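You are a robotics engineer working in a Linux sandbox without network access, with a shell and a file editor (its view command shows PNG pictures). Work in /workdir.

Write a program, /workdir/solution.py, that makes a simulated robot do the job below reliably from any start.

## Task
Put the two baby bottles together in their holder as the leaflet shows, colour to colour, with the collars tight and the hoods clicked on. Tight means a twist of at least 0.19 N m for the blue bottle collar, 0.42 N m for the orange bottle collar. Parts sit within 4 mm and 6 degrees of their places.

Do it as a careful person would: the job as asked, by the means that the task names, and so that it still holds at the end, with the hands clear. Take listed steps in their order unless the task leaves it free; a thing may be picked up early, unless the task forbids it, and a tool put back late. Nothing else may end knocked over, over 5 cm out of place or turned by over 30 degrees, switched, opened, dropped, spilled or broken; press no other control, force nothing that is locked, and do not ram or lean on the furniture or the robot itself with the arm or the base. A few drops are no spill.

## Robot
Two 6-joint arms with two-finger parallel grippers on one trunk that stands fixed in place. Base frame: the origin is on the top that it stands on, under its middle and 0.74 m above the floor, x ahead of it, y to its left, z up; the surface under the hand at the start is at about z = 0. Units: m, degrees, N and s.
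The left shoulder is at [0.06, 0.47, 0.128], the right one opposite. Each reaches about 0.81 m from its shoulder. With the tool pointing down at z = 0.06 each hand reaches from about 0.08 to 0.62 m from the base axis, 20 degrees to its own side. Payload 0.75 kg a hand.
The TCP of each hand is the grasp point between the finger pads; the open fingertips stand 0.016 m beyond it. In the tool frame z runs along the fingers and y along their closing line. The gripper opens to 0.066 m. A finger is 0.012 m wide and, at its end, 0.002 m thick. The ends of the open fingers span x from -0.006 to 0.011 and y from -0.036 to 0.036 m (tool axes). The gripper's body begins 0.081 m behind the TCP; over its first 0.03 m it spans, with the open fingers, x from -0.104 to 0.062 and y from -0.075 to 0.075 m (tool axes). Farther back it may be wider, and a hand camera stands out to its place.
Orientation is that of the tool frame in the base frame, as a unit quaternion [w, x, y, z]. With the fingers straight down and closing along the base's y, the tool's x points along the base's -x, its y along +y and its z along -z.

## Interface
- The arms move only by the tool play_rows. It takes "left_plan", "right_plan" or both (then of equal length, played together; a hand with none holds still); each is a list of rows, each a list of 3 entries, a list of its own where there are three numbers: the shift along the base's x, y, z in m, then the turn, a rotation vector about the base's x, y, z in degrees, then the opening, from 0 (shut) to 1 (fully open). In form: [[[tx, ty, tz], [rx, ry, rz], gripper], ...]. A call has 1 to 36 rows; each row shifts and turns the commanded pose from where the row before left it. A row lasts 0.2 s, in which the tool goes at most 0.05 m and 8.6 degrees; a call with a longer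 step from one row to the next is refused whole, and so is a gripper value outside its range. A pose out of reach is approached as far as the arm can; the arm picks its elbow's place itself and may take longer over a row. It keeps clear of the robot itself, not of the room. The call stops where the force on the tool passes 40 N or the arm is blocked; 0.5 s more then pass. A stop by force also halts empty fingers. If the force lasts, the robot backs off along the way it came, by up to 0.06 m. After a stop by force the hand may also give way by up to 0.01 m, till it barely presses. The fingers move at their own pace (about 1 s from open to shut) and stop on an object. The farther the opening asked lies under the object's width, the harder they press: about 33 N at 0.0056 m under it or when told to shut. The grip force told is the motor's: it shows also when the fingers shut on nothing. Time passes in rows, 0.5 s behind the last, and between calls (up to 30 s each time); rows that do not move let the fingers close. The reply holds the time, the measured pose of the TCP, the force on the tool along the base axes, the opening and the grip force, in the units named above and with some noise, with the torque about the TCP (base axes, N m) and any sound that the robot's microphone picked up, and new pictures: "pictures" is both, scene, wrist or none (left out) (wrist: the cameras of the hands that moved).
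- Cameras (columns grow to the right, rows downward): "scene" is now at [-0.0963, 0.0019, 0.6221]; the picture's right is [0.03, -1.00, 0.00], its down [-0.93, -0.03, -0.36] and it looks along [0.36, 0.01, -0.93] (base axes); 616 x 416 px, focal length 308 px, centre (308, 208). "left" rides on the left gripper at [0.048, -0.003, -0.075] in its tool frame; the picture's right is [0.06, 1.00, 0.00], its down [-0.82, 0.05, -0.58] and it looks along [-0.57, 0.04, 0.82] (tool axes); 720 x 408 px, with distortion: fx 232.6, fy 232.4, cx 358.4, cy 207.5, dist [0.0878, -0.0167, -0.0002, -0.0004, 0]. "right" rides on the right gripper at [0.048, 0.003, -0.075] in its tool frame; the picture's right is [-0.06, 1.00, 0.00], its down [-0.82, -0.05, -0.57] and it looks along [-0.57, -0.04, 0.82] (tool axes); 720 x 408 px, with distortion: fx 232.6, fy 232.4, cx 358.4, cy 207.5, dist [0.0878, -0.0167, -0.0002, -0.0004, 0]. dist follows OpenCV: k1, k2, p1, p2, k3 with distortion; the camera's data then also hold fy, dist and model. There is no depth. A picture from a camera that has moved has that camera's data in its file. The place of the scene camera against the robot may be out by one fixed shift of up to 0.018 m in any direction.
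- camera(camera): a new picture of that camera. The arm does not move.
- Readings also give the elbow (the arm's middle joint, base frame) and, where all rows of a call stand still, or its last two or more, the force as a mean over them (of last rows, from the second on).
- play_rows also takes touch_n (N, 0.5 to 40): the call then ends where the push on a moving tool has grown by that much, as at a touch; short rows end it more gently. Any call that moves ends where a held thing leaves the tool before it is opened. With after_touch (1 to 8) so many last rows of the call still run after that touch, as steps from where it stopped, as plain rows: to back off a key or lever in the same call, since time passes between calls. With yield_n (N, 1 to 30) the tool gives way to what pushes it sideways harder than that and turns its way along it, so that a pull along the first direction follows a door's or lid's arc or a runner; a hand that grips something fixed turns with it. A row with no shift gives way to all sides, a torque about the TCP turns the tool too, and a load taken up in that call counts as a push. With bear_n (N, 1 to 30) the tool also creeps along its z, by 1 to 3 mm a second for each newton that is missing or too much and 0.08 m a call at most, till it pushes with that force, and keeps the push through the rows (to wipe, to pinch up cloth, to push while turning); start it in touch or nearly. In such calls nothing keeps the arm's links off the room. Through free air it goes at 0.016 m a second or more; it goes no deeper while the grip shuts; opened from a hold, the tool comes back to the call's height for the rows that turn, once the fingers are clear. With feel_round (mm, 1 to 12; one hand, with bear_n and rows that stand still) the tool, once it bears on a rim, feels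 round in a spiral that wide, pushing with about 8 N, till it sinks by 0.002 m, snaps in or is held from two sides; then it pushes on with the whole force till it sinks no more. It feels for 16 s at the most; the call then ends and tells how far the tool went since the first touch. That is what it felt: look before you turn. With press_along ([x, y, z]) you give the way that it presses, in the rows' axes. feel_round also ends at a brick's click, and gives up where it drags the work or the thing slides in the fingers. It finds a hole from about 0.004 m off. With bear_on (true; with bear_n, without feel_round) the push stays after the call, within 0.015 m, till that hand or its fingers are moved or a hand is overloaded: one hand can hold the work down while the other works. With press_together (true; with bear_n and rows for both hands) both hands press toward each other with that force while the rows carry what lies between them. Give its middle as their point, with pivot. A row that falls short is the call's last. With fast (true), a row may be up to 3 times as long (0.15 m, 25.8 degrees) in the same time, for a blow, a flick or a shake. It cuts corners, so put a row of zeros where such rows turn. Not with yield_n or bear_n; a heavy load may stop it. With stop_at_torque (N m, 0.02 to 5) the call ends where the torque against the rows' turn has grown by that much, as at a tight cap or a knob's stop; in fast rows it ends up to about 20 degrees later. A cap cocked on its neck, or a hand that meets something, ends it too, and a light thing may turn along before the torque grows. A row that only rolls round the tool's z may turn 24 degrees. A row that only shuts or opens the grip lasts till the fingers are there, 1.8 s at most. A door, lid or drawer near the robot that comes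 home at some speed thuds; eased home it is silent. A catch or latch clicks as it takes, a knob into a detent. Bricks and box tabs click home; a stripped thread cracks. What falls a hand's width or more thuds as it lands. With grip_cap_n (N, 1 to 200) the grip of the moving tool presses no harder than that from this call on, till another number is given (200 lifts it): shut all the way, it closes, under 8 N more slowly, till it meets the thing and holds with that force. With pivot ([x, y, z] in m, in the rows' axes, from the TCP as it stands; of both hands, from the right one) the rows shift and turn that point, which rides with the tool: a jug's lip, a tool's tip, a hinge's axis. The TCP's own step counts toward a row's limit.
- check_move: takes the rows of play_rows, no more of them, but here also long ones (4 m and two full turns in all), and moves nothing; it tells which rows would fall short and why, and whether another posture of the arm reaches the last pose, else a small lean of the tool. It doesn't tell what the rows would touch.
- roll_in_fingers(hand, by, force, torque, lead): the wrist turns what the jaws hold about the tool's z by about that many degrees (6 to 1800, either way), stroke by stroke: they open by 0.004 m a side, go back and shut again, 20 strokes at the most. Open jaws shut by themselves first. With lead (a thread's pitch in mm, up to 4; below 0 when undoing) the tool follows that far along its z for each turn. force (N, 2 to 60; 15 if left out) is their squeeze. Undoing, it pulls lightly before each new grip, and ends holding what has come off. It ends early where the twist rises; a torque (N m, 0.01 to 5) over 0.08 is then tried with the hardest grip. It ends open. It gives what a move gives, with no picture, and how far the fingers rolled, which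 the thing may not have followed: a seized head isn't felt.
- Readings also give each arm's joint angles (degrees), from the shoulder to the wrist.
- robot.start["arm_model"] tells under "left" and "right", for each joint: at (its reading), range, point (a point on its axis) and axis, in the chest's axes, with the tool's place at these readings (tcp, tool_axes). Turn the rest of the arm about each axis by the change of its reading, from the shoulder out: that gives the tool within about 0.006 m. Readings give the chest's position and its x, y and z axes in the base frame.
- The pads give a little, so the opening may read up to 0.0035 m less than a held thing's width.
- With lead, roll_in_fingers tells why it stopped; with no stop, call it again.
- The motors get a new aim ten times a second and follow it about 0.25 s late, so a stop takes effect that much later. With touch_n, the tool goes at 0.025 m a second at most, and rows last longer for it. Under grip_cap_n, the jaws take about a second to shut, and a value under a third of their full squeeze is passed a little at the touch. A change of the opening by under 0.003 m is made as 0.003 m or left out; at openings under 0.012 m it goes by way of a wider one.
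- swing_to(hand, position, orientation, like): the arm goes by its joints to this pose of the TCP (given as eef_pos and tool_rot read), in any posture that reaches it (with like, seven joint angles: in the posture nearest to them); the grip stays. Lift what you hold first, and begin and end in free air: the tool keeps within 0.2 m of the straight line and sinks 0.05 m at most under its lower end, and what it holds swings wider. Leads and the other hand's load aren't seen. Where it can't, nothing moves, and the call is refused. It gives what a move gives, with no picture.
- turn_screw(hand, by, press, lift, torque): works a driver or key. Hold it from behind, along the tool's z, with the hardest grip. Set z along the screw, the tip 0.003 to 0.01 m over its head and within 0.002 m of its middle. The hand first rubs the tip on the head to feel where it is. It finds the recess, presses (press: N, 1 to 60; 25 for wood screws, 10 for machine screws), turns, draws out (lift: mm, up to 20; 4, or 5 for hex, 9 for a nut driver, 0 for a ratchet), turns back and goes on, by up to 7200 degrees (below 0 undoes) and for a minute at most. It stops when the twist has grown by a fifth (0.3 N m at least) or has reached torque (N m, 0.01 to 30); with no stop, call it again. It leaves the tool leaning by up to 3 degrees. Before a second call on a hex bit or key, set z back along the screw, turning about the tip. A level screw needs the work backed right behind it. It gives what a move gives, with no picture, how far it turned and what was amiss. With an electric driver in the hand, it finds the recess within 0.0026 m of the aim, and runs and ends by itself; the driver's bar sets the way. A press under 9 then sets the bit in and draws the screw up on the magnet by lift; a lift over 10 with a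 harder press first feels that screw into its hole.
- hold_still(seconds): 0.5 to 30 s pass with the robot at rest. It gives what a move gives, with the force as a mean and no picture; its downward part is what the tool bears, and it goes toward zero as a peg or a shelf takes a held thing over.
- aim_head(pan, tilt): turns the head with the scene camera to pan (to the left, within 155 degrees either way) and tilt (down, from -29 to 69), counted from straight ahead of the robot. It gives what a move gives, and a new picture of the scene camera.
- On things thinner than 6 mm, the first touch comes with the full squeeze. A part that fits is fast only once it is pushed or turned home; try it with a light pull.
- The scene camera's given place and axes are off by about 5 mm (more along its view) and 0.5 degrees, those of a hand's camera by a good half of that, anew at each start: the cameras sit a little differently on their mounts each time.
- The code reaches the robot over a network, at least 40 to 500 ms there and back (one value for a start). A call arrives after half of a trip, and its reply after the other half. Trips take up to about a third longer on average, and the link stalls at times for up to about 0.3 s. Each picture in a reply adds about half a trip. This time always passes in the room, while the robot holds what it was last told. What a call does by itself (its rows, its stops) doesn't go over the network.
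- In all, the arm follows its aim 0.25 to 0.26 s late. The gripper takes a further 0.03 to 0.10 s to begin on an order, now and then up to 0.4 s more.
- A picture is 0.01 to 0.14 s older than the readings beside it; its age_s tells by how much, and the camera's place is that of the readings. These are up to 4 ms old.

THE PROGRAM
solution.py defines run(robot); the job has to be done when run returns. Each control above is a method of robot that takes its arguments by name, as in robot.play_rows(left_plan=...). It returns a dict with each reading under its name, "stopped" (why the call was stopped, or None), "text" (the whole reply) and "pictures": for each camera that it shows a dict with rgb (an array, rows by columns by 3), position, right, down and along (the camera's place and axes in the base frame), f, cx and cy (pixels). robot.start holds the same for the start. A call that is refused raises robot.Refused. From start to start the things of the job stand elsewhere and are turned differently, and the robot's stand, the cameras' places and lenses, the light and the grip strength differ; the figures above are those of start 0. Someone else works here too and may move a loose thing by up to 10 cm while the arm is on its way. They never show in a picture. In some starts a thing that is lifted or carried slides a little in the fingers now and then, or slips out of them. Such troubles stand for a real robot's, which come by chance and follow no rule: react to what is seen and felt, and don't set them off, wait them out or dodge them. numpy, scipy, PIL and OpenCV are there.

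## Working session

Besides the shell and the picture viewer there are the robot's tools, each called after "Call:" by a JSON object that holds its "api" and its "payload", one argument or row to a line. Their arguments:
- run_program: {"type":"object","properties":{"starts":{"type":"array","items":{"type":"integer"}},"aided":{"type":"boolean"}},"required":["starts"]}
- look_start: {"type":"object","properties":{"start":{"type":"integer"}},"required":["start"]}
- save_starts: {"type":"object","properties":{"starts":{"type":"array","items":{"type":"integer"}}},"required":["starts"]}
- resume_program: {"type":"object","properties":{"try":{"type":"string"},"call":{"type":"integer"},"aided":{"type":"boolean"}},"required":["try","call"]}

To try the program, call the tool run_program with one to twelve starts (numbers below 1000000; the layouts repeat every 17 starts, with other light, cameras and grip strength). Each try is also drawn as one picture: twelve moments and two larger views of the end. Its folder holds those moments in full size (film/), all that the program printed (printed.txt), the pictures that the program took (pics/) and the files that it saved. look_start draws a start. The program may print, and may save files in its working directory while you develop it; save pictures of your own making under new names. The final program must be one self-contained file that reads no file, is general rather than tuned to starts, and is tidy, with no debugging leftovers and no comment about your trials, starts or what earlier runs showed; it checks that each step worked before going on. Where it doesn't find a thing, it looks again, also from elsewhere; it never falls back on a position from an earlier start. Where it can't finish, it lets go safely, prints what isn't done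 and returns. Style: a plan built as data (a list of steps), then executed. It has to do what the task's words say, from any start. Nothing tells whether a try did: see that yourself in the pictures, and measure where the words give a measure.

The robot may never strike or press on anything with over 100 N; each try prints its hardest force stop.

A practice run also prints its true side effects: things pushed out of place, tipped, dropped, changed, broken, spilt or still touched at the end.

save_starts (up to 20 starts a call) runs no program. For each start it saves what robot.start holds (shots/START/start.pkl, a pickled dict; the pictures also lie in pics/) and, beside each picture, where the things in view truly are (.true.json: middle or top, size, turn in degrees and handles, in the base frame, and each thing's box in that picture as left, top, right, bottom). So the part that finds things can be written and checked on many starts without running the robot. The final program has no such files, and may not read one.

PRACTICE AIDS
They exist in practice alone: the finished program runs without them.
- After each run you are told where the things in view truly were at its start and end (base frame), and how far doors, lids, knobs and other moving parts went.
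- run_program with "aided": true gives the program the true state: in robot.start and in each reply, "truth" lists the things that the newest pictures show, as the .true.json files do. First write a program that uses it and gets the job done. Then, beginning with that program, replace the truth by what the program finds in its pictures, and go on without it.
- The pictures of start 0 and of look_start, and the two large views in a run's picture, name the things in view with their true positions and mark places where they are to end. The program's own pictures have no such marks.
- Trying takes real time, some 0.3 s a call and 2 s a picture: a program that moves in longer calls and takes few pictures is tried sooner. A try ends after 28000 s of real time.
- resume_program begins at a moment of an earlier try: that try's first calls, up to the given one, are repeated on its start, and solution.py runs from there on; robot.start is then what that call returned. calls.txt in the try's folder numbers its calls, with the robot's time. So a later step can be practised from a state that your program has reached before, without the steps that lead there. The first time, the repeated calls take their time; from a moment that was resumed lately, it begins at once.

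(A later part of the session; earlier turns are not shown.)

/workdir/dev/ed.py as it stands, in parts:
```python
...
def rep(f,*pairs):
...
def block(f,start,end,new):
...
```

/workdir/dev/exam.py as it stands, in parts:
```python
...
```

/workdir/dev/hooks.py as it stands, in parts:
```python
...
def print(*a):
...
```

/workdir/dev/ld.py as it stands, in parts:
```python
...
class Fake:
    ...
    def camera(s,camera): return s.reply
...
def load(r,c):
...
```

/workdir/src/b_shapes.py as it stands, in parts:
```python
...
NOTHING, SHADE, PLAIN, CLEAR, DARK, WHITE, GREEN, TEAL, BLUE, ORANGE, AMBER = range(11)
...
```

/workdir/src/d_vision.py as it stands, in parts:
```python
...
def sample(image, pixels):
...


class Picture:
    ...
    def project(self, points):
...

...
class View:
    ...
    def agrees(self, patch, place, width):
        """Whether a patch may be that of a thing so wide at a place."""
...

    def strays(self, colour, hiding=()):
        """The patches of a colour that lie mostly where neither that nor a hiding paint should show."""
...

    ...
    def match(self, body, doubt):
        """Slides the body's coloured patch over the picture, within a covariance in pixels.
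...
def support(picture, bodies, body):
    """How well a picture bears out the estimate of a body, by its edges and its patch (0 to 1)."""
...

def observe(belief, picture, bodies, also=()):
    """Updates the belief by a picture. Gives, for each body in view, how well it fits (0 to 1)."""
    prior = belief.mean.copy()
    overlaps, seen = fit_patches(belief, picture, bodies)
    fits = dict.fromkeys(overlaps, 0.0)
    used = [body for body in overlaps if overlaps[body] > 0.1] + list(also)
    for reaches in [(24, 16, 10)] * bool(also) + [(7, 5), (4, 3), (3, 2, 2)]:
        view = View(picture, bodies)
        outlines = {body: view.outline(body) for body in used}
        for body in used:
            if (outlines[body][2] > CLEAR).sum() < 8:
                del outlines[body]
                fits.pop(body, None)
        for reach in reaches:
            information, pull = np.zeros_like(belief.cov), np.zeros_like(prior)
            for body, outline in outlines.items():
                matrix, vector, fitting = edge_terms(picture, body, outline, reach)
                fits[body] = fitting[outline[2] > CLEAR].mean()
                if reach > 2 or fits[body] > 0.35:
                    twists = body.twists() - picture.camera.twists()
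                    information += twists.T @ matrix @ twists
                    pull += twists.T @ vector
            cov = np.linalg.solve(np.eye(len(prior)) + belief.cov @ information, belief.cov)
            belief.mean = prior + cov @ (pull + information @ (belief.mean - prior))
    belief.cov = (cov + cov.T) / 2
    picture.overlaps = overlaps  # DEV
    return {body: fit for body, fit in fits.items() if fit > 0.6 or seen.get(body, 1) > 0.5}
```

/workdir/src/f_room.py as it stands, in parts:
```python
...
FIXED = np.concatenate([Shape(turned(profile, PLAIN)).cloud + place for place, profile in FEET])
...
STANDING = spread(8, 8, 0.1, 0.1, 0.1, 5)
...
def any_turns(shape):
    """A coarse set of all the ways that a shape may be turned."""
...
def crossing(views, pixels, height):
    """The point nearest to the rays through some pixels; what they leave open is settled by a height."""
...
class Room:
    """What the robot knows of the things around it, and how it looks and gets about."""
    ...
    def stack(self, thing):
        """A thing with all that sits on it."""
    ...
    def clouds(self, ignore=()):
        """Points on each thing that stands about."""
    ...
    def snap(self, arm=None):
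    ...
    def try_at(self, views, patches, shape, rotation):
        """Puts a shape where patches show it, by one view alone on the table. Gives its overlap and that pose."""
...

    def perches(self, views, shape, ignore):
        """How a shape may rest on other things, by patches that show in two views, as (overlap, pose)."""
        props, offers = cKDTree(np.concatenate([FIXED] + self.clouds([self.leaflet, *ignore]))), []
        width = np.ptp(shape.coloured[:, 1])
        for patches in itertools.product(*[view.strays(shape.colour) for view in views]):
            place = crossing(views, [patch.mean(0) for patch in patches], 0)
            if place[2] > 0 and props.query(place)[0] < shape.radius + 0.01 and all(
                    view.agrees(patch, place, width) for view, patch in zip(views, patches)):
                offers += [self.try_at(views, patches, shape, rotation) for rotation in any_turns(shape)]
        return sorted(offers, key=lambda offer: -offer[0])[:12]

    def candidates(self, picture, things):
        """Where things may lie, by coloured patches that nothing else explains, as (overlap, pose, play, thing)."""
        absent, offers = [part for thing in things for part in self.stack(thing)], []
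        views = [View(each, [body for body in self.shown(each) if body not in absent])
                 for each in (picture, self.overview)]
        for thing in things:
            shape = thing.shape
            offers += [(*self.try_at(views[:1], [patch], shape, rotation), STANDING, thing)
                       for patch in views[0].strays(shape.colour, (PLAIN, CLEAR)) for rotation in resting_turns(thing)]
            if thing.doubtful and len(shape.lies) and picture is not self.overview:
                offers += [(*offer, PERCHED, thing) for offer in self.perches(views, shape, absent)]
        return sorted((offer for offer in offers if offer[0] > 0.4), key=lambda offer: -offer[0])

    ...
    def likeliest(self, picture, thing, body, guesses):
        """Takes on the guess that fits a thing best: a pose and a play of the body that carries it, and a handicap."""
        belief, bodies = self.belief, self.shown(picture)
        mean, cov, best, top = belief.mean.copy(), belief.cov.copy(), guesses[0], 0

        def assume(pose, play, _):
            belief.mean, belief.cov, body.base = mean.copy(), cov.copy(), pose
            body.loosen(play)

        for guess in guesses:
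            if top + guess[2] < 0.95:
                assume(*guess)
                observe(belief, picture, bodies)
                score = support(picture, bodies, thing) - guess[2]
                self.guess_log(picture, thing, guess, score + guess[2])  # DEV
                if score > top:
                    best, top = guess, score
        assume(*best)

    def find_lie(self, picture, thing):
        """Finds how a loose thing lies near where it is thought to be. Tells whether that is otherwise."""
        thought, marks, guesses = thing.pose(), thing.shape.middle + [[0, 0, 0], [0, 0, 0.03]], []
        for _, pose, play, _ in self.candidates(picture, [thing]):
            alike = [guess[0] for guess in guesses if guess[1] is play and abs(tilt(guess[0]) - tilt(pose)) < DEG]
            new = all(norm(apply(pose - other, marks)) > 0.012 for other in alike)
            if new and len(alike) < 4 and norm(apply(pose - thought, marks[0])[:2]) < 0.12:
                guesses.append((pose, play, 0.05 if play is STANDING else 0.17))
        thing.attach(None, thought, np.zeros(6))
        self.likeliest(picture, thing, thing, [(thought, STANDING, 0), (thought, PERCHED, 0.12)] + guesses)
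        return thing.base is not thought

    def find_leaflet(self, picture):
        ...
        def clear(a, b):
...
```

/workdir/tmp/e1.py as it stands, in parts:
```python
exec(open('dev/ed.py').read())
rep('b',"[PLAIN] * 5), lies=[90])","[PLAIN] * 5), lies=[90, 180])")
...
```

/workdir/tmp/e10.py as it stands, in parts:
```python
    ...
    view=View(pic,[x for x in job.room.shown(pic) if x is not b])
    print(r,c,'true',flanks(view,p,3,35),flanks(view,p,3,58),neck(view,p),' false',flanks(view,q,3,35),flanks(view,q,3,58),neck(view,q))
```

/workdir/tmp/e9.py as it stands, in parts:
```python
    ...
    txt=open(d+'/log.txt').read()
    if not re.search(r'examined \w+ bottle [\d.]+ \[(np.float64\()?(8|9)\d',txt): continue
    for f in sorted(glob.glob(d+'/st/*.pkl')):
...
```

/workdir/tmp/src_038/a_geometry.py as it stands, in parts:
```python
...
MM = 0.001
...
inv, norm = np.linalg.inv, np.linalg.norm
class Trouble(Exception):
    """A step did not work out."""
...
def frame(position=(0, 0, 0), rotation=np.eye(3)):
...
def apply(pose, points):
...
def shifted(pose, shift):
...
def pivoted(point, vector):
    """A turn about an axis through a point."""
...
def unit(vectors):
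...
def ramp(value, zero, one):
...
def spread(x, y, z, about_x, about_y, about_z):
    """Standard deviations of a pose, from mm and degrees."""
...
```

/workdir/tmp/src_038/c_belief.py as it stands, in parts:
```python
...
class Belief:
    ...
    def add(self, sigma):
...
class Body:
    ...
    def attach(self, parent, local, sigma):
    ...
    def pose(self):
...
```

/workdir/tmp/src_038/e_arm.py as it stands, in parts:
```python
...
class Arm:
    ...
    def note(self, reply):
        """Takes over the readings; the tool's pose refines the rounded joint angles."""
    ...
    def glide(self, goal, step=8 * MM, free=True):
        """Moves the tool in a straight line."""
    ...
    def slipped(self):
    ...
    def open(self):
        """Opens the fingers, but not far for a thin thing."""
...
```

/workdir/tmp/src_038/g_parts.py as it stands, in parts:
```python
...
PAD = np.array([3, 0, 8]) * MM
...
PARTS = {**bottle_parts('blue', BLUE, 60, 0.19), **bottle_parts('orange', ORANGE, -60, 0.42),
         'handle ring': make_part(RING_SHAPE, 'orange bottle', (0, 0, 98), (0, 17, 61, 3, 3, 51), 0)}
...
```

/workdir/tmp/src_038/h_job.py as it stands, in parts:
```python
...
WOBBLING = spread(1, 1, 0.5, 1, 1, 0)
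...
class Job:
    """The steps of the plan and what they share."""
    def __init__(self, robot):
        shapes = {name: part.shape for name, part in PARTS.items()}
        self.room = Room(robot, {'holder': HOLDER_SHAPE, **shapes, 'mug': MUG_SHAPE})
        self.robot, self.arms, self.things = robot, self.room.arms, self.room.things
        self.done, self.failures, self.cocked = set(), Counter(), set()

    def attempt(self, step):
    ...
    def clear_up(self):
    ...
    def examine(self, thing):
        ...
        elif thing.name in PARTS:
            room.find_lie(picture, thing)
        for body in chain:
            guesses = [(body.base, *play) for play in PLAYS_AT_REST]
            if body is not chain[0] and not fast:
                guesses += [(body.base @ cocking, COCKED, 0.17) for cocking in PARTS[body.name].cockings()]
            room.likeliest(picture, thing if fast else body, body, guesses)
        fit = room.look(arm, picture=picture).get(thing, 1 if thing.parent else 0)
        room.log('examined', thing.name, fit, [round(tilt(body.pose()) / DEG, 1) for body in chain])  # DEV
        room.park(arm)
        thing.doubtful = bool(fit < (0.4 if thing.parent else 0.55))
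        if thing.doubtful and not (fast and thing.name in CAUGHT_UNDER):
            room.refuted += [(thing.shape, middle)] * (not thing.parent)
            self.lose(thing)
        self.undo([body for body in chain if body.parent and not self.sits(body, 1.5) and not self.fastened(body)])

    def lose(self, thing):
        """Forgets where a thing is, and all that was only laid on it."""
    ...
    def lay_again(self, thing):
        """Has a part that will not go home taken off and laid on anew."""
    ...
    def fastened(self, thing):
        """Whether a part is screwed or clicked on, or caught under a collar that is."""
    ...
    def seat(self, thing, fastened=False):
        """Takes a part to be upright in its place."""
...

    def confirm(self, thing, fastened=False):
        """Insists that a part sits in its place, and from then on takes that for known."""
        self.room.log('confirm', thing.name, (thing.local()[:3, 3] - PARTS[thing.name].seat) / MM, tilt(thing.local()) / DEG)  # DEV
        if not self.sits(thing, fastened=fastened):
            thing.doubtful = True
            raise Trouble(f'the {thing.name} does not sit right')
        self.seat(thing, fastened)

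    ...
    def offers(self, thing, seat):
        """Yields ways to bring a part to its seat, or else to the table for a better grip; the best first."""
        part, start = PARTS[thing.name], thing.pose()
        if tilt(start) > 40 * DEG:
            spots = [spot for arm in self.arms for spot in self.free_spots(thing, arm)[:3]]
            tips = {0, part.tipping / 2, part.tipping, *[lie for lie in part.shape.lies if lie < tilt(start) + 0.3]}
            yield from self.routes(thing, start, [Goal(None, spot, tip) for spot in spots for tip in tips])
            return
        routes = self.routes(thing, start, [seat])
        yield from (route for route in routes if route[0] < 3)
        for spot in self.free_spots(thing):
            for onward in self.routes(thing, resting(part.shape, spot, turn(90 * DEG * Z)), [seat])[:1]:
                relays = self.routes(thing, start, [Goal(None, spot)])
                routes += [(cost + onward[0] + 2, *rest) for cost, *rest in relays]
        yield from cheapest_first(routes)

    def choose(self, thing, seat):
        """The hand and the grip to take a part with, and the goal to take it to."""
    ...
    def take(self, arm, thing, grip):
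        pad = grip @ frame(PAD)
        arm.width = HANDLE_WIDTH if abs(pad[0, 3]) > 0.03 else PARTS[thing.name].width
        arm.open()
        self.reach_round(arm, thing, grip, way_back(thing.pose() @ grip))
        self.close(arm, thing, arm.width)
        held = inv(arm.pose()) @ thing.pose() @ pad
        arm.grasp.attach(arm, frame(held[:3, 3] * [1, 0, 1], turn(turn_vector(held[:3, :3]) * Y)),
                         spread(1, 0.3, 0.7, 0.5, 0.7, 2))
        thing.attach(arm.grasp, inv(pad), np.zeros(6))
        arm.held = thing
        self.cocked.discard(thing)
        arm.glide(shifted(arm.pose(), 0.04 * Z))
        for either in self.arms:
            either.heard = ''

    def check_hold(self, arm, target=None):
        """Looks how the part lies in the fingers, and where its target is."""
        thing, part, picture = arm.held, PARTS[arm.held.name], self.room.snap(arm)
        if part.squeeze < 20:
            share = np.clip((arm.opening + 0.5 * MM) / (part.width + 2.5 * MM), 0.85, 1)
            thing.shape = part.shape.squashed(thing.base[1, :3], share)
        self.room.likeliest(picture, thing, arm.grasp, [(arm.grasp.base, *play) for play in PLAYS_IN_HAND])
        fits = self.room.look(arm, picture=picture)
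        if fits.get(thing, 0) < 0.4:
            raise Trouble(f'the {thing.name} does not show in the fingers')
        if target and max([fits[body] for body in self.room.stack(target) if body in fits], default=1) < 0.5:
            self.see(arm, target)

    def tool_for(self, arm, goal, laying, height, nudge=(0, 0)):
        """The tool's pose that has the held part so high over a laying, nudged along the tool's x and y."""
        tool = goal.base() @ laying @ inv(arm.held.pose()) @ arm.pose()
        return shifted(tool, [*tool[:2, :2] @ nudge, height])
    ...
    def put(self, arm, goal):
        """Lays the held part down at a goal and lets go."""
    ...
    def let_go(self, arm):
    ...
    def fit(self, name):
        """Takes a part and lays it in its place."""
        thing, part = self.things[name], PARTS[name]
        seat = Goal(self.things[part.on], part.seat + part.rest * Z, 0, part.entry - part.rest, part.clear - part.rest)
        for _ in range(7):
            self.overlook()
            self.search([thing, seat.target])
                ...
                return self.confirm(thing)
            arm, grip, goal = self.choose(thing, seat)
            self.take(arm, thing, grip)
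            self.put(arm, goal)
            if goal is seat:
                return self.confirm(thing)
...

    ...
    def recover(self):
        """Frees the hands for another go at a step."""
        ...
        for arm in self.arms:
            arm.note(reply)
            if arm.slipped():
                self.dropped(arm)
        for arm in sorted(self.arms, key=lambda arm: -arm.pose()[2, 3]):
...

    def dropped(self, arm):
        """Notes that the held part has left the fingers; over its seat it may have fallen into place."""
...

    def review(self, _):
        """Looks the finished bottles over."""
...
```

```bash
cd /workdir && cat dev/ed.py
python3 - <<'EOF'
exec(open('dev/ed.py').read())
rep('d','''def observe(belief, picture, bodies, also=()):''','''def clear_marks(picture, pose):
    """How plainly the thread and both flanks of a lying bottle show where a pose has them."""
    across = unit(np.cross(pose[:3, 2], pose[:3, 3] - picture.camera.place()))
    grid = apply(pose, np.arange(119)[:, None] * MM * Z)[:, None] + np.arange(-33, 34)[:, None] * MM * across
    luma = sample(picture.channels, picture.project(apply(inv(picture.camera.pose()), grid)))[..., 0]
    neck, foot = luma[100:, 15:-15], luma[3:36]
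    flanks = abs(np.median(foot[:, 3:] - foot[:, :-3], 0))
    return np.median(abs(neck[2:] - neck[:-2])) * (min(flanks[:9].max(), flanks[-9:].max()) + 3)


def observe(belief, picture, bodies, also=()):''')
block('f','    def perches(','    def candidates(','''    def perches(self, views, shape, ignore):
        """How a shape may rest on other things, by patches that show in two views, as (overlap, pose)."""
        props, pairs = cKDTree(np.concatenate([FIXED] + self.clouds([self.leaflet, *ignore]))), []
        width = np.ptp(shape.coloured[:, 1])
        for patches in itertools.product(*[view.strays(shape.colour) for view in views]):
            place = crossing(views, [patch.mean(0) for patch in patches], 0)
            if place[2] > 0 and props.query(place)[0] < shape.radius + 0.01 and all(
                    view.agrees(patch, place, width) for view, patch in zip(views, patches)):
                pairs.append(patches)
        offers = [self.try_at(views, patches, shape, rotation) for patches in pairs for rotation in any_turns(shape)]
        self.log('perches', len(pairs))  # DEV
        return sorted(offers, key=lambda offer: -offer[0])[:12]

''')
rep('f','''                score = support(picture, bodies, thing) - guess[2]
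''','''                sunk = -apply(thing.pose(), thing.shape.points)[:, 2].min()
                score = support(picture, bodies, thing) * ramp(sunk, 0.03, 4 * MM) - guess[2]
''',
'''        """Finds how a loose thing lies near where it is thought to be. Tells whether that is otherwise."""''',
'''        """Finds how a loose thing lies near where it is thought to be."""''',
'''        return thing.base is not thought
''','''        if CLEAR in thing.shape.paints and abs(thing.pose()[2, 2]) < 0.6:
            ways = thing.pose(), thing.pose() @ pivoted(thing.shape.coloured.mean(0), np.pi * X)
            thing.attach(None, max(ways, key=lambda pose: clear_marks(picture, pose)), STANDING)
''')
EOF
grep -n "def ramp" -A3 src/a_geometry.py; grep -n "slipped" src/*.py dev/hooks.py; sed -n 66,140p dev/hooks.py
```

```text
import glob
def rep(f,*pairs):
    p=glob.glob(f'/workdir/src/{f}_*.py')[0] if len(f)==1 else f; s=open(p).read()
    for a,b in zip(pairs[::2],pairs[1::2]):
        assert s.count(a)==1,(s.count(a),a); s=s.replace(a,b)
    open(p,'w').write(s)
def block(f,start,end,new):
    p=glob.glob(f'/workdir/src/{f}_*.py')[0] if len(f)==1 else f; s=open(p).read()
    assert s.count(start)==1,(s.count(start),start); i=s.index(start); j=s.index(end,i+len(start)); open(p,'w').write(s[:i]+new+s[j:])
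75:def ramp(value, zero, one):
76-    return np.clip((value - zero) / (one - zero), 0, 1)
77-
78-
src/e_arm.py:279:    def slipped(self):
src/h_job.py:639:            if arm.slipped():
src/h_job.py:651:                if arm.slipped():
    if extra and _N['calls']: _log('   !!', str(extra)[:400])
Arm.note = note
_settle = Arm.settle
def settle(self, goal, within, point=(0, 0, 0)):
    n = _N['calls']; _settle(self, goal, within, point); _log('  settle', _N['calls'] - n, 'calls', goal[:3, 3], 'miss', np.round((apply(self.pose(), point) - apply(goal, point)) / MM, 1).tolist())
Arm.settle = settle
def twist_log(self, arm, done):
    r = arm.reply; o = self.other(arm); T = []
    if AIDED and TWIST_TRUTH: T = [(_short(t['name']), t['centre'][2], t['yaw'], t['tilt']) for t in self.robot.camera(camera='scene')['truth'] if norm(t['centre'][:2] - arm.pose()[:2, 3]) < 0.02 and 'teat' not in t['name']]
    _log('  twist', done / DEG, arm.twist, 'j6', (arm.aim - arm.read)[5] * 10, 'other', r[o.hand + '_ft_torque'][2], 'F', r.get(arm.hand + '_mean force'), arm.pose()[:3, 3] / MM, *T)
Room.twist_log = twist_log
DROPS = {}
def _drop(job, arm, when):
    key = int(round(job.robot.start['left_eef_pos'][0] * 1e4)); D = DROPS.get(key, DROPS.get(0, {})); n = arm.held.name
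    if D.get(n, (0,))[0] == when:
        _, z, ang = D.pop(n); P = arm.pose()
        if when == 'take': arm.glide(shifted(P, z * Z) @ frame(rotation=turn(-ang * DEG * Y)))
        arm.set_opening(WIDEST); arm.set_opening(0); raise Trouble('dev drop')
_take, _check_hold = Job.take, Job.check_hold
def take(self, arm, thing, grip): _take(self, arm, thing, grip); _drop(self, arm, 'take')
def check_hold(self, arm, target=None): _drop(self, arm, 'over' if target else 'aside'); _check_hold(self, arm, target)
Job.take, Job.check_hold = take, check_hold
COCK = {}
_lower = Job.lower
def lower(self, arm, goal, laying, nudge):
    D = COCK.get(int(round(self.robot.start['left_eef_pos'][0] * 1e4)), {})
    if goal.target and arm.held.name in D:
        n = np.array(D.pop(arm.held.name)) * MM
        arm.settle(self.tool_for(arm, goal, laying, goal.entry + 1.5 * MM, n), MM, PAD); _log('DEV cock'); return True
    return _lower(self, arm, goal, laying, nudge)
Job.lower = lower
class _Counted:
    def __init__(s, rb): s._rb = rb
    def __getattr__(s, k):
        v = getattr(s._rb, k)
        if k in ('start', 'Refused'): return v
        def call(*a, **kw):
            _N['calls'] += 1; return v(*a, **kw)
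        return call
OFFLINE = False; AIDED = False; TWIST_TRUTH = False; RESUME = None; STOP = None
def dev_start(job):
    global AIDED
    AIDED = 'truth' in job.robot.start
    if RESUME:
        S = pickle.load(open(f'/workdir/runs/{RESUME[0]}/st/step{RESUME[1]}.pkl', 'rb')); _restore(job.room, S['state']); job.done = {s for s in PLAN if tuple(s) in S['done']}; _N['calls'] = RESUME[1]
class _Stop(Exception): pass
def dev_step(job, step):
    os.makedirs('st', exist_ok=True); pickle.dump(dict(state=_state(job.room), done={tuple(s) for s in job.done}), open(f"st/step{_N['calls']}.pkl", 'wb'))
    _log('STEP', *step, 'pics', _N['pics'], 't', max(a.reply['time_s'] for a in job.arms), 'cpu', time.process_time())
    if step[1:] == STOP: raise _Stop
_run = run
def run(robot):
    if 'pictures' not in robot.start or 'left' not in robot.start['pictures'] or 'right' not in robot.start['pictures']:
        robot.start['pictures'] = {h: robot.camera(camera=h)['pictures'][h] for h in ('left', 'right')}
    t0 = time.time()
    try: _run(_Counted(robot))
    except _Stop: pass
    finally:
        pickle.dump(_LOG, open('log.pkl', 'wb')); print('pics', _N['pics'], 'real', round(time.time() - t0), 'cpu', round(time.process_time()))
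```

```bash
cd /workdir && export OMP_NUM_THREADS=1 OPENBLAS_NUM_THREADS=1 && python3 - <<'EOF'
exec(open('dev/ed.py').read())
rep('f','''        if CLEAR in thing.shape.paints and abs(thing.pose()[2, 2]) < 0.6:
            ways = thing.pose(), thing.pose() @ pivoted(thing.shape.coloured.mean(0), np.pi * X)
            thing.attach(None, max(ways, key=lambda pose: clear_marks(picture, pose)), STANDING)
''','')
rep('h','''        room.log('examined',''','''        if CLEAR in thing.shape.paints and not thing.parent and abs(thing.pose()[2, 2]) < 0.6:
            ways = thing.pose(), thing.pose() @ pivoted(thing.shape.coloured.mean(0), np.pi * X)
            thing.attach(None, max(ways, key=lambda way: clear_marks(picture, way)), STANDING)
        room.log('examined',''')
rep('e','''    def slipped(self):
        return self.held and self.opening < min(self.width / 3, 5 * MM)

''','')
rep('h','''            arm.note(reply)
            if arm.slipped():
''','''            arm.note(reply)
            if self.slipped(arm):
''','''                if arm.slipped():
                    return self.recover()
''','''                if self.slipped(arm):
                    return self.recover()
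''')
block('h','    def dropped(','    def review(','''    def over_seat(self, thing):
        part = PARTS[thing.name]
        target = self.things[part.on]
        return target.known and norm((thing.place() - apply(target.pose(), part.seat))[:2]) < 0.025

    def slipped(self, arm):
        """Whether the held part has left the fingers; over its seat they may have shut on what is under it."""
        return arm.held and arm.opening < (0.8 * arm.width if self.over_seat(arm.held) else min(arm.width / 3, 5 * MM))

    def dropped(self, arm):
        """Notes that the held part has left the fingers; over its seat it may have fallen into place."""
        thing, part = arm.held, PARTS[arm.held.name]
        thing.shape, arm.held = part.shape, None
        if self.over_seat(thing):
            thing.attach(self.things[part.on], frame(part.seat + part.rest * Z), WOBBLING)
            thing.doubtful = True
        else:
            self.lose(thing)

''')
EOF
cat > tmp/e11.py <<'EOF'
# can a lifted bottle be told from the view at the collar?
exec(open('dev/ld.py').read())
_log=lambda *a:None
Room.report=lambda *a:None
S=[]
Room.guess_log=lambda self,pic,b,g,s:S.append(round(float(s),2))
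import random; random.seed(1)
for d in sorted(glob.glob('runs/034_*'))[:10]:
    L=open(d+'/log.txt').read().splitlines()
    cs=[(int(l.split()[0]),l.split()[2]) for l in L if re.match(r'\d+ confirm \w+ collar',l)]
    seen=set()
    for c,col in cs:
        if col in seen: continue
        seen.add(col)
        while not os.path.exists(f'{d}/st/{c}.pkl'): c-=1
        out=[]
        for what in ('bottle','teat'):
            job,arm=load(d[5:],c); b=job.things[col+' bottle']; collar=job.things[col+' collar']
            collar.attach(None,collar.pose(),spread(1,1,1,1,1,1)); pic=job.room.snap(arm); S.clear()
            job.room.likeliest(pic,job.things[col+' '+what],b,[(shifted(b.base,z*Z),WOBBLING,-0.0 if z else 0) for z in (0.018,-0.018,0)])
            out.append((what,list(S)))
        print(d[5:],c,col,out,flush=True)
EOF
python3 tmp/e11.py & python3 dev/exam.py 037_start18 038_start25 > tmp/x1.txt; wait; cat tmp/x1.txt
```

```text
034_start121 233 blue [('bottle', [0.0, 0.25, 0.46]), ('teat', [0.0, 0.02, 0.85])]
034_start121 301 orange [('bottle', [0.01, 0.01, 0.2]), ('teat', [0.0, 0.02, 0.79])]
034_start122 215 blue [('bottle', [-0.0, 0.0, 0.0]), ('teat', [0.0, 0.42, 0.93])]
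034_start122 278 orange [('bottle', [0.03, 0.0, 0.37]), ('teat', [0.07, 0.0, 0.83])]
034_start130 226 blue [('bottle', [0.0, 0.29, 0.44]), ('teat', [0.0, 0.01, 0.91])]
034_start130 292 orange [('bottle', [0.0, 0.0, 0.0]), ('teat', [0.0, 0.01, 0.75])]
034_start131 214 blue [('bottle', [0.0, 0.0, 0.75]), ('teat', [0.07, 0.0, 0.94])]
034_start131 287 orange [('bottle', [0.03, 0.01, 0.29]), ('teat', [0.03, 0.0, 0.82])]
034_start132 210 blue [('bottle', [0.0, 0.0, 0.77]), ('teat', [0.02, 0.0, 0.57])]
034_start132 280 orange [('bottle', [0.0, 0.02, 0.05]), ('teat', [0.0, 0.03, 0.74])]
034_start133 203 blue [('bottle', [0.0, 0.0, 0.72]), ('teat', [0.03, 0.0, 0.93])]
034_start133 265 orange [('bottle', [0.03, 0.0, 0.47]), ('teat', [0.0, 0.0, 0.8])]
034_start134 203 blue [('bottle', [0.0, 0.27, 0.63]), ('teat', [0.05, 0.01, 0.91])]
034_start134 272 orange [('bottle', [0.02, 0.0, 0.39]), ('teat', [0.0, 0.0, 0.8])]
034_start135 214 blue [('bottle', [0.0, 0.0, 0.66]), ('teat', [0.01, 0.0, 0.68])]
034_start135 280 orange [('bottle', [0.01, 0.0, 0.33]), ('teat', [0.0, 0.02, 0.83])]
034_start136 207 blue [('bottle', [0.0, 0.17, 0.31]), ('teat', [0.0, 0.06, 0.91])]
034_start136 276 orange [('bottle', [0.01, 0.0, 0.68]), ('teat', [0.04, 0.0, 0.7])]
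034_start137 203 blue [('bottle', [0.0, 0.13, 0.19]), ('teat', [0.04, 0.01, 0.9])]
034_start137 272 orange [('bottle', [0.02, 0.0, 0.61]), ('teat', [0.03, 0.0, 0.82])]
037_start18 150 blue teat was 0.7544 now 0.98 tilt 18 (33, [-2.0, -3.0, 4.0]) 11 s
037_start18 164 blue teat was 0.6102 now 1.0 tilt 23 (33, [-4.0, -3.0, 5.0]) 10 s
037_start18 181 blue teat was 0.7833 now 1.0 tilt 25 (33, [-4.0, -2.0, 5.0]) 10 s
037_start18 208 blue teat was 0.9836 now 1.0 tilt 40 (28, [-1.0, 2.0, -3.0]) 11 s
037_start18 230 blue teat was 0.75 now 1.0 tilt 17 (15, [2.0, 0.0, -1.0]) 10 s
037_start18 249 blue teat was 0.7869 now 0.81 tilt 111 (15, [0.0, -10.0, -11.0]) 10 s
038_start25 47 blue bottle was 0.9677 now 1.0 tilt 90 (90, [-15.0, 36.0, -0.0]) 3 s
038_start25 571 blue hood was 0.9101 now 0.91 tilt 180 (180, [3.0, -0.0, 0.0]) 6 s
038_start25 603 blue hood was 0.9655 now 0.97 tilt 90 (90, [5.0, -3.0, -0.0]) 2 s
038_start25 633 blue hood was 0.8415 now 0.81 tilt 0 (0, [5.0, -3.0, 0.0]) 4 s
```

```bash
cd /workdir && for d in runs/03[2-8]*; do grep -E "^[0-9]+ examined .*, " $d/log.txt | sed 's/np.float64//g' | awk -v d=${d#runs/} '{ f=$5; t=$NF; gsub(/[^0-9.]/,"",t); if (f<0.75 || t+0>7) print d, $0 }'; done | cut -c1-100 | head -70
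```

```text
032_start121 608 examined orange hood 0.09259 [(0.3), (0.3)]
032_start121 622 examined orange teat 0 [(0.2), (0.2)]
032_start121 629 examined orange teat 0 [(0.3), (0.3)]
032_start121 636 examined orange teat 0 [(0.2), (0.2)]
032_start121 643 examined orange teat 0 [(0.3), (0.3)]
032_start121 650 examined orange teat 0 [(0.3), (0.3)]
032_start121 657 examined orange teat 0 [(0.3), (0.3)]
032_start121 664 examined orange teat 0 [(0.3), (0.3)]
033_start27 502 examined blue hood 0.9474 [(0.7), (18.2)]
033_start27 580 examined orange hood 1 [(0.3), (17.6)]
033_start28 207 examined blue teat 0.9074 [(0.3), (23.1)]
033_start29 273 examined orange teat 0.7273 [(0.3), (0.5)]
033_start29 278 examined orange collar 0.8913 [(0.3), (8.4)]
033_start30 152 examined handle ring 0.5862 [(0.2), (15.4)]
033_start32 120 examined handle ring 1 [(0.4), (26.0)]
034_start30 124 examined handle ring 0.9641 [(0.1), (27.0)]
034_start34 125 examined handle ring 0.9385 [(0.2), (30.9)]
034_start34 249 examined blue collar 0.987 [(0.2), (17.7)]
034_start34 590 examined blue hood 0.1321 [(0.4), (0.4)]
035_start30 126 examined handle ring 0.9938 [(0.2), (23.8)]
035_start30 543 examined orange hood 1 [(0.5), (18.5)]
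035_start35 120 examined handle ring 0.9281 [(0.2), (23.8)]
038_start23 655 examined blue hood 0.6667 [(0.3), (0.3)]
038_start24 241 examined blue collar 0.9677 [(0.9), (11.7)]grep: runs/036_start33/log.txt: No such file or directory
```

```bash
cd /workdir && grep -E "Trying|examined|confirm|offer" runs/038_start26/log.txt | awk '$1>=150 && $1<=300' | cut -c1-150; echo; grep -E "Trying|examined|confirm|offer" runs/038_start24/log.txt | awk '$1>=200 && $1<=480' | cut -c1-150
```

```text
151 offer blue teat 0.004355 left pitch 0 goal None 0
175 confirm blue teat [0.001, 0.109, -0.298] 0.4064
177 offer orange teat 2.878 right pitch 30 goal None 0
191 PRINT Trying to fit the orange teat: dev drop
219 examined orange teat 0.09231 [np.float64(111.0)]
269 PRINT Trying to fit the orange teat: the orange teat is nowhere to be seen
293 examined orange teat 0.0625 [np.float64(111.0)]

202 confirm orange teat [0.532, 0.507, 0.614] 0.7666
205 offer blue collar 1.735 left pitch 30 goal None 0
234 confirm blue collar [-0.2, 1.3, 12.3] 11.09
234 PRINT Trying to fit the blue collar: the blue collar does not sit right
241 examined blue collar 0.9677 [np.float64(0.9), np.float64(11.7)]
242 offer blue collar 0.08409 left pitch 10 goal None 0
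318 PRINT Trying to fit the blue collar: the blue collar does not go in
343 examined blue collar 0.9896 [np.float64(0.0)]
344 offer blue collar 0.04139 left pitch 0 goal None 0
434 PRINT Trying to fit the blue collar: the blue collar does not go in
458 examined blue collar 1 [np.float64(0.0)]
459 offer blue collar 0.06118 left pitch 0 goal None 0
```

```bash
cd /workdir && export OMP_NUM_THREADS=1 OPENBLAS_NUM_THREADS=1 && grep -c "over_seat" src/h_job.py && python3 - <<'EOF'
exec(open('dev/ed.py').read())
rep('h','''        self.done, self.failures, self.cocked = set(), Counter(), set()
''','''        self.done, self.failures, self.cocked, self.tried = set(), Counter(), set(), set()
''','''        routes = self.routes(thing, start, [seat])
        yield from (route''','''        blind = 20 * bool(thing.parent and part.twist)  # a collar that is laid on anew hides the teat
        routes = [(cost + blind, *rest) for cost, *rest in self.routes(thing, start, [seat])]
        yield from (route''','''        pad = grip @ frame(PAD)
''','''        pad, under = grip @ frame(PAD), thing.parent
''','''        self.cocked.discard(thing)
        arm.glide(shifted(arm.pose(), 0.04 * Z))
        for either in self.arms:
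            either.heard = ''
''','''        self.cocked.discard(thing)
        lifted = shifted(arm.pose(), 0.04 * Z)
        if under and PARTS[thing.name].twist:
            self.ease_off(arm, thing, under)
        arm.glide(lifted)
        for either in self.arms:
            either.heard = ''

    def ease_off(self, arm, collar, bottle):
        """Lifts a collar a little. Where the bottle comes along, the thread has caught, and the collar stays on."""
        start, low, teat = arm.pose(), bottle.base, self.things[collar.name.replace('collar', 'teat')]
        arm.glide(shifted(start, 0.018 * Z))
        raised = shifted(low, (arm.pose() - start)[2, 3] * Z)
        self.room.likeliest(self.room.snap(arm), teat, bottle, [(low, WOBBLING, 0), (raised, WOBBLING, 0.3)])
        if bottle.base is raised:
            bottle.base = low
            arm.glide(start, step=2 * MM, free=False)
            self.let_go(arm)
            self.lay_on(collar)
            raise Trouble(f'the {collar.name} has caught the thread')
''','''            arm, grip, goal = self.choose(thing, seat)
            self.take(arm, thing, grip)
            self.put(arm, goal)
''','''            if thing in self.tried and not self.over_seat(thing):
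                self.tried.remove(thing)
                for under in self.room.stack(seat.target)[1:]:
                    under.doubtful = not self.fastened(under)
                self.clear_up()
            arm, grip, goal = self.choose(thing, seat)
            self.take(arm, thing, grip)
            if goal is seat:
                self.tried.add(thing)
            self.put(arm, goal)
''','''        """Takes a part and lays it in its place."""''','''        """Takes a part and lays it in its place; after a miss it first sees to what lies under that."""''',
'''        thing, part = arm.held, PARTS[arm.held.name]
        thing.shape, arm.held = part.shape, None
        if self.over_seat(thing):
            thing.attach(self.things[part.on], frame(part.seat + part.rest * Z), WOBBLING)
''','''        thing, arm.held = arm.held, None
        thing.shape = PARTS[thing.name].shape
        if self.over_seat(thing):
            self.lay_on(thing)
''','''    def confirm(self, thing, fastened=False):''','''    def lay_on(self, thing):
        """Takes a part to lie loosely in its place."""
        part = PARTS[thing.name]
        thing.attach(self.things[part.on], frame(part.seat + part.rest * Z), WOBBLING)

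    def confirm(self, thing, fastened=False):''')
rep('dev/hooks.py','''class _Counted:''','''RELAY = {}
_screw = Job.screw
def screw(self, name):
    D = RELAY.get(int(round(self.robot.start['left_eef_pos'][0] * 1e4)), [])
    if name in D: D.remove(name); self.lay_again(self.things[name])
    _screw(self, name)
Job.screw = screw
class _Counted:''')
s=open('tmp/e10.py').read().replace("print(r,c,'true',flanks(view,p,3,35),flanks(view,p,3,58),neck(view,p),' false',flanks(view,q,3,35),flanks(view,q,3,58),neck(view,q))","print(r[:3]+r[9:],c,round(clear_marks(pic,p)),round(clear_marks(pic,q)),end='; ')")
open('tmp/e10.py','w').write(s)
EOF
python3 tmp/e10.py & sed -i 's/^_log=lambda \*a:None/_log=lambda *a:(a[0]=="perches" and print(a,end=" "))/' dev/exam.py; python3 dev/exam.py 037_start20 > tmp/x1.txt; wait; echo; head -9 tmp/x1.txt
```

```text
3
0281 44 173 8; 0281 48 191 14; 0281 51 123 3; 0282 73 142 5; 0282 77 107 10; 0282 80 58 4; 03533 49 96 7; 03533 54 64 15; 03533 57 193 3; 03717 81 164 4; 03717 86 86 6; 03717 89 15 5; 03720 191 139 5; 03720 196 212 10; 03720 202 244 6; 03720 206 241 8; 03721 79 106 14; 03721 84 134 8; 03721 87 189 3; 03825 47 189 10; 03825 52 118 12; 03825 55 14 10; 03827 301 138 14; 03827 304 178 12; 03827 343 60 13; 03827 346 367 11; 03827 365 104 49; 03827 375 134 14; 03827 378 202 6; 03827 407 194 22; 03827 412 271 15; 03827 422 135 18; 03827 425 372 52; 03827 444 104 110; 03827 449 195 32; 03827 454 130 11; 03827 457 507 6; 03828 179 70 9; 03828 184 96 5; 03828 187 78 4; 
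('perches', 2) ('perches', 2) 037_start20 116 orange bottle was 0.5179 now 0.65 tilt 0 (12, [8.0, 1.0, -10.0]) 123 s
('perches', 1) ('perches', 0) 037_start20 130 handle ring was 0 now 0.49 tilt 60 (60, [2.0, -1.0, -1.0]) 45 s
('perches', 2) ('perches', 2) ('perches', 2) 037_start20 144 orange bottle was 0 now 0 tilt 90 (12, [13.0, -46.0, -40.0]) 114 s
('perches', 0) ('perches', 0) ('perches', 0) 037_start20 149 handle ring was 0 now 0 tilt 69 (51, [86.0, 72.0, -62.0]) 15 s
('perches', 1) ('perches', 1) 037_start20 163 orange bottle was 0.55 now 0 tilt 90 (14, [-23.0, 63.0, -41.0]) 62 s
('perches', 1) ('perches', 1) ('perches', 1) 037_start20 177 orange bottle was 0 now 0 tilt 90 (57, [-24.0, 22.0, -35.0]) 55 s
('perches', 1) 037_start20 191 orange bottle was 1 now 0.98 tilt 90 (90, [1.0, -0.0, -0.0]) 10 s
('perches', 1) 037_start20 196 handle ring was 0.9072 now 0.91 tilt 69 (69, [1.0, 1.0, 0.0]) 43 s
('perches', 1) 037_start20 418 blue collar was 0.5 now 0.86 tilt 165 (166, [2.0, 1.0, 2.0]) 12 s
```

```bash
cd /workdir && ls runs/038_start25 | head; grep -h -E "^(DROPS|COCK) *= *\{[0-9]" runs/03[3-8]*/*.py 2>/dev/null | sort -u | cut -c1-900; cat dev/build.py
```

```text
calls.txt
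film
film.png
log.pkl
log.txt
pics
printed.txt
solution.py
st
COCK={3548: {'handle ring': (0, 5), 'orange hood': (0, -5)}, 2751: {'handle ring': (2, -5), 'blue hood': (4, 4), 'blue collar': (6, 0)}}
COCK={3548:{'handle ring':(0,5),'orange hood':(0,-5)},2884:{'handle ring':(0,-5),'orange collar':(0,6)}}
COCK={3681: {'blue hood': (0, 6), 'orange hood': (6, 0)}, 2867: {'blue teat': (0, 6), 'orange teat': (9, 0)}, 3258: {'blue collar': (0, 5), 'orange collar': (-5, 0)}, 3548: {'handle ring': (0, 5), 'orange hood': (0, -5)}, 3366: {'blue bottle': (0, 5), 'orange teat': (-4, 3)}, 3699: {'handle ring': (7, 0), 'blue hood': (-4, 0)}}
DROPS={2878:{'blue collar':('take',0.06,20),'blue teat':('aside',0,0)},3760:{'blue collar':('aside',0,0),'orange teat':('aside',0,0)},3472:{'blue bottle':('over',0,0),'orange teat':('take',0.08,0),'orange hood':('take',0.08,10)},3738:{'blue teat':('aside',0,0),'orange hood':('aside',0,0)},3038:{'blue bottle':('aside',0,0),'blue hood':('aside',0,0)},3436:{'orange teat':('aside',0,0),'orange collar':('aside',0,0)},3681:{'blue teat':('over',0,0),'blue collar':('aside',0,0)},2867:{'orange bottle':('aside',0,0),'orange hood':('aside',0,0)}}
DROPS={3283:{'blue hood':('aside',0,0)},4045:{'orange collar':('aside',0,0)},3198:{'orange bottle':('take',0.05,0),'orange hood':('aside',0,0)},2878:{'blue collar':('take',0.06,20),'blue teat':('aside',0,0)},3760:{'handle ring':('aside',0,0),'blue collar':('aside',0,0)},2904:{'orange bottle':('aside',0,0),'orange collar':('over',0,0)},3466:{'handle ring':('over',0,0),'blue hood':('over',0,0)},3472:{'blue bottle':('over',0,0),'orange teat':('take',0.08,0),'orange hood':('take',0.08,10)}}
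DROPS={3283:{'handle ring':('take',0.06,0),'blue hood':('aside',0,0)},4045:{'blue bottle':('aside',0,0),'orange teat':('aside',0,0),'orange collar':('aside',0,0)}}
import glob,sys
s=''.join(open(f).read() for f in sorted(glob.glob('/workdir/src/*.py')))
if sys.argv[1:2]==['final']: s=''.join(l for l in s.splitlines(True) if '# DEV' not in l)
else: s+=open('/workdir/dev/hooks.py').read()+''.join(a+'\n' for a in sys.argv[1:])
compile(s,'solution.py','exec'); open('/workdir/solution.py','w').write(s); print(len(s.splitlines()),'lines')
```

```bash
cd /workdir && python3 dev/build.py "RELAY={3198:['blue collar','orange collar']}" "COCK={2751:{'blue collar':(6,0)},2884:{'orange collar':(0,6)}}" "DROPS={2878:{'blue collar':('take',0.06,20),'blue teat':('aside',0,0)},3738:{'blue teat':('aside',0,0),'orange hood':('aside',0,0)},3038:{'blue bottle':('aside',0,0),'blue hood':('aside',0,0)},3436:{'orange teat':('aside',0,0),'orange collar':('aside',0,0)},3681:{'blue teat':('over',0,0),'blue collar':('aside',0,0)},2867:{'orange bottle':('aside',0,0),'orange hood':('aside',0,0)}}" && rm -rf tmp/src_039 && cp -r src tmp/src_039
```

```text
2152 lines
```

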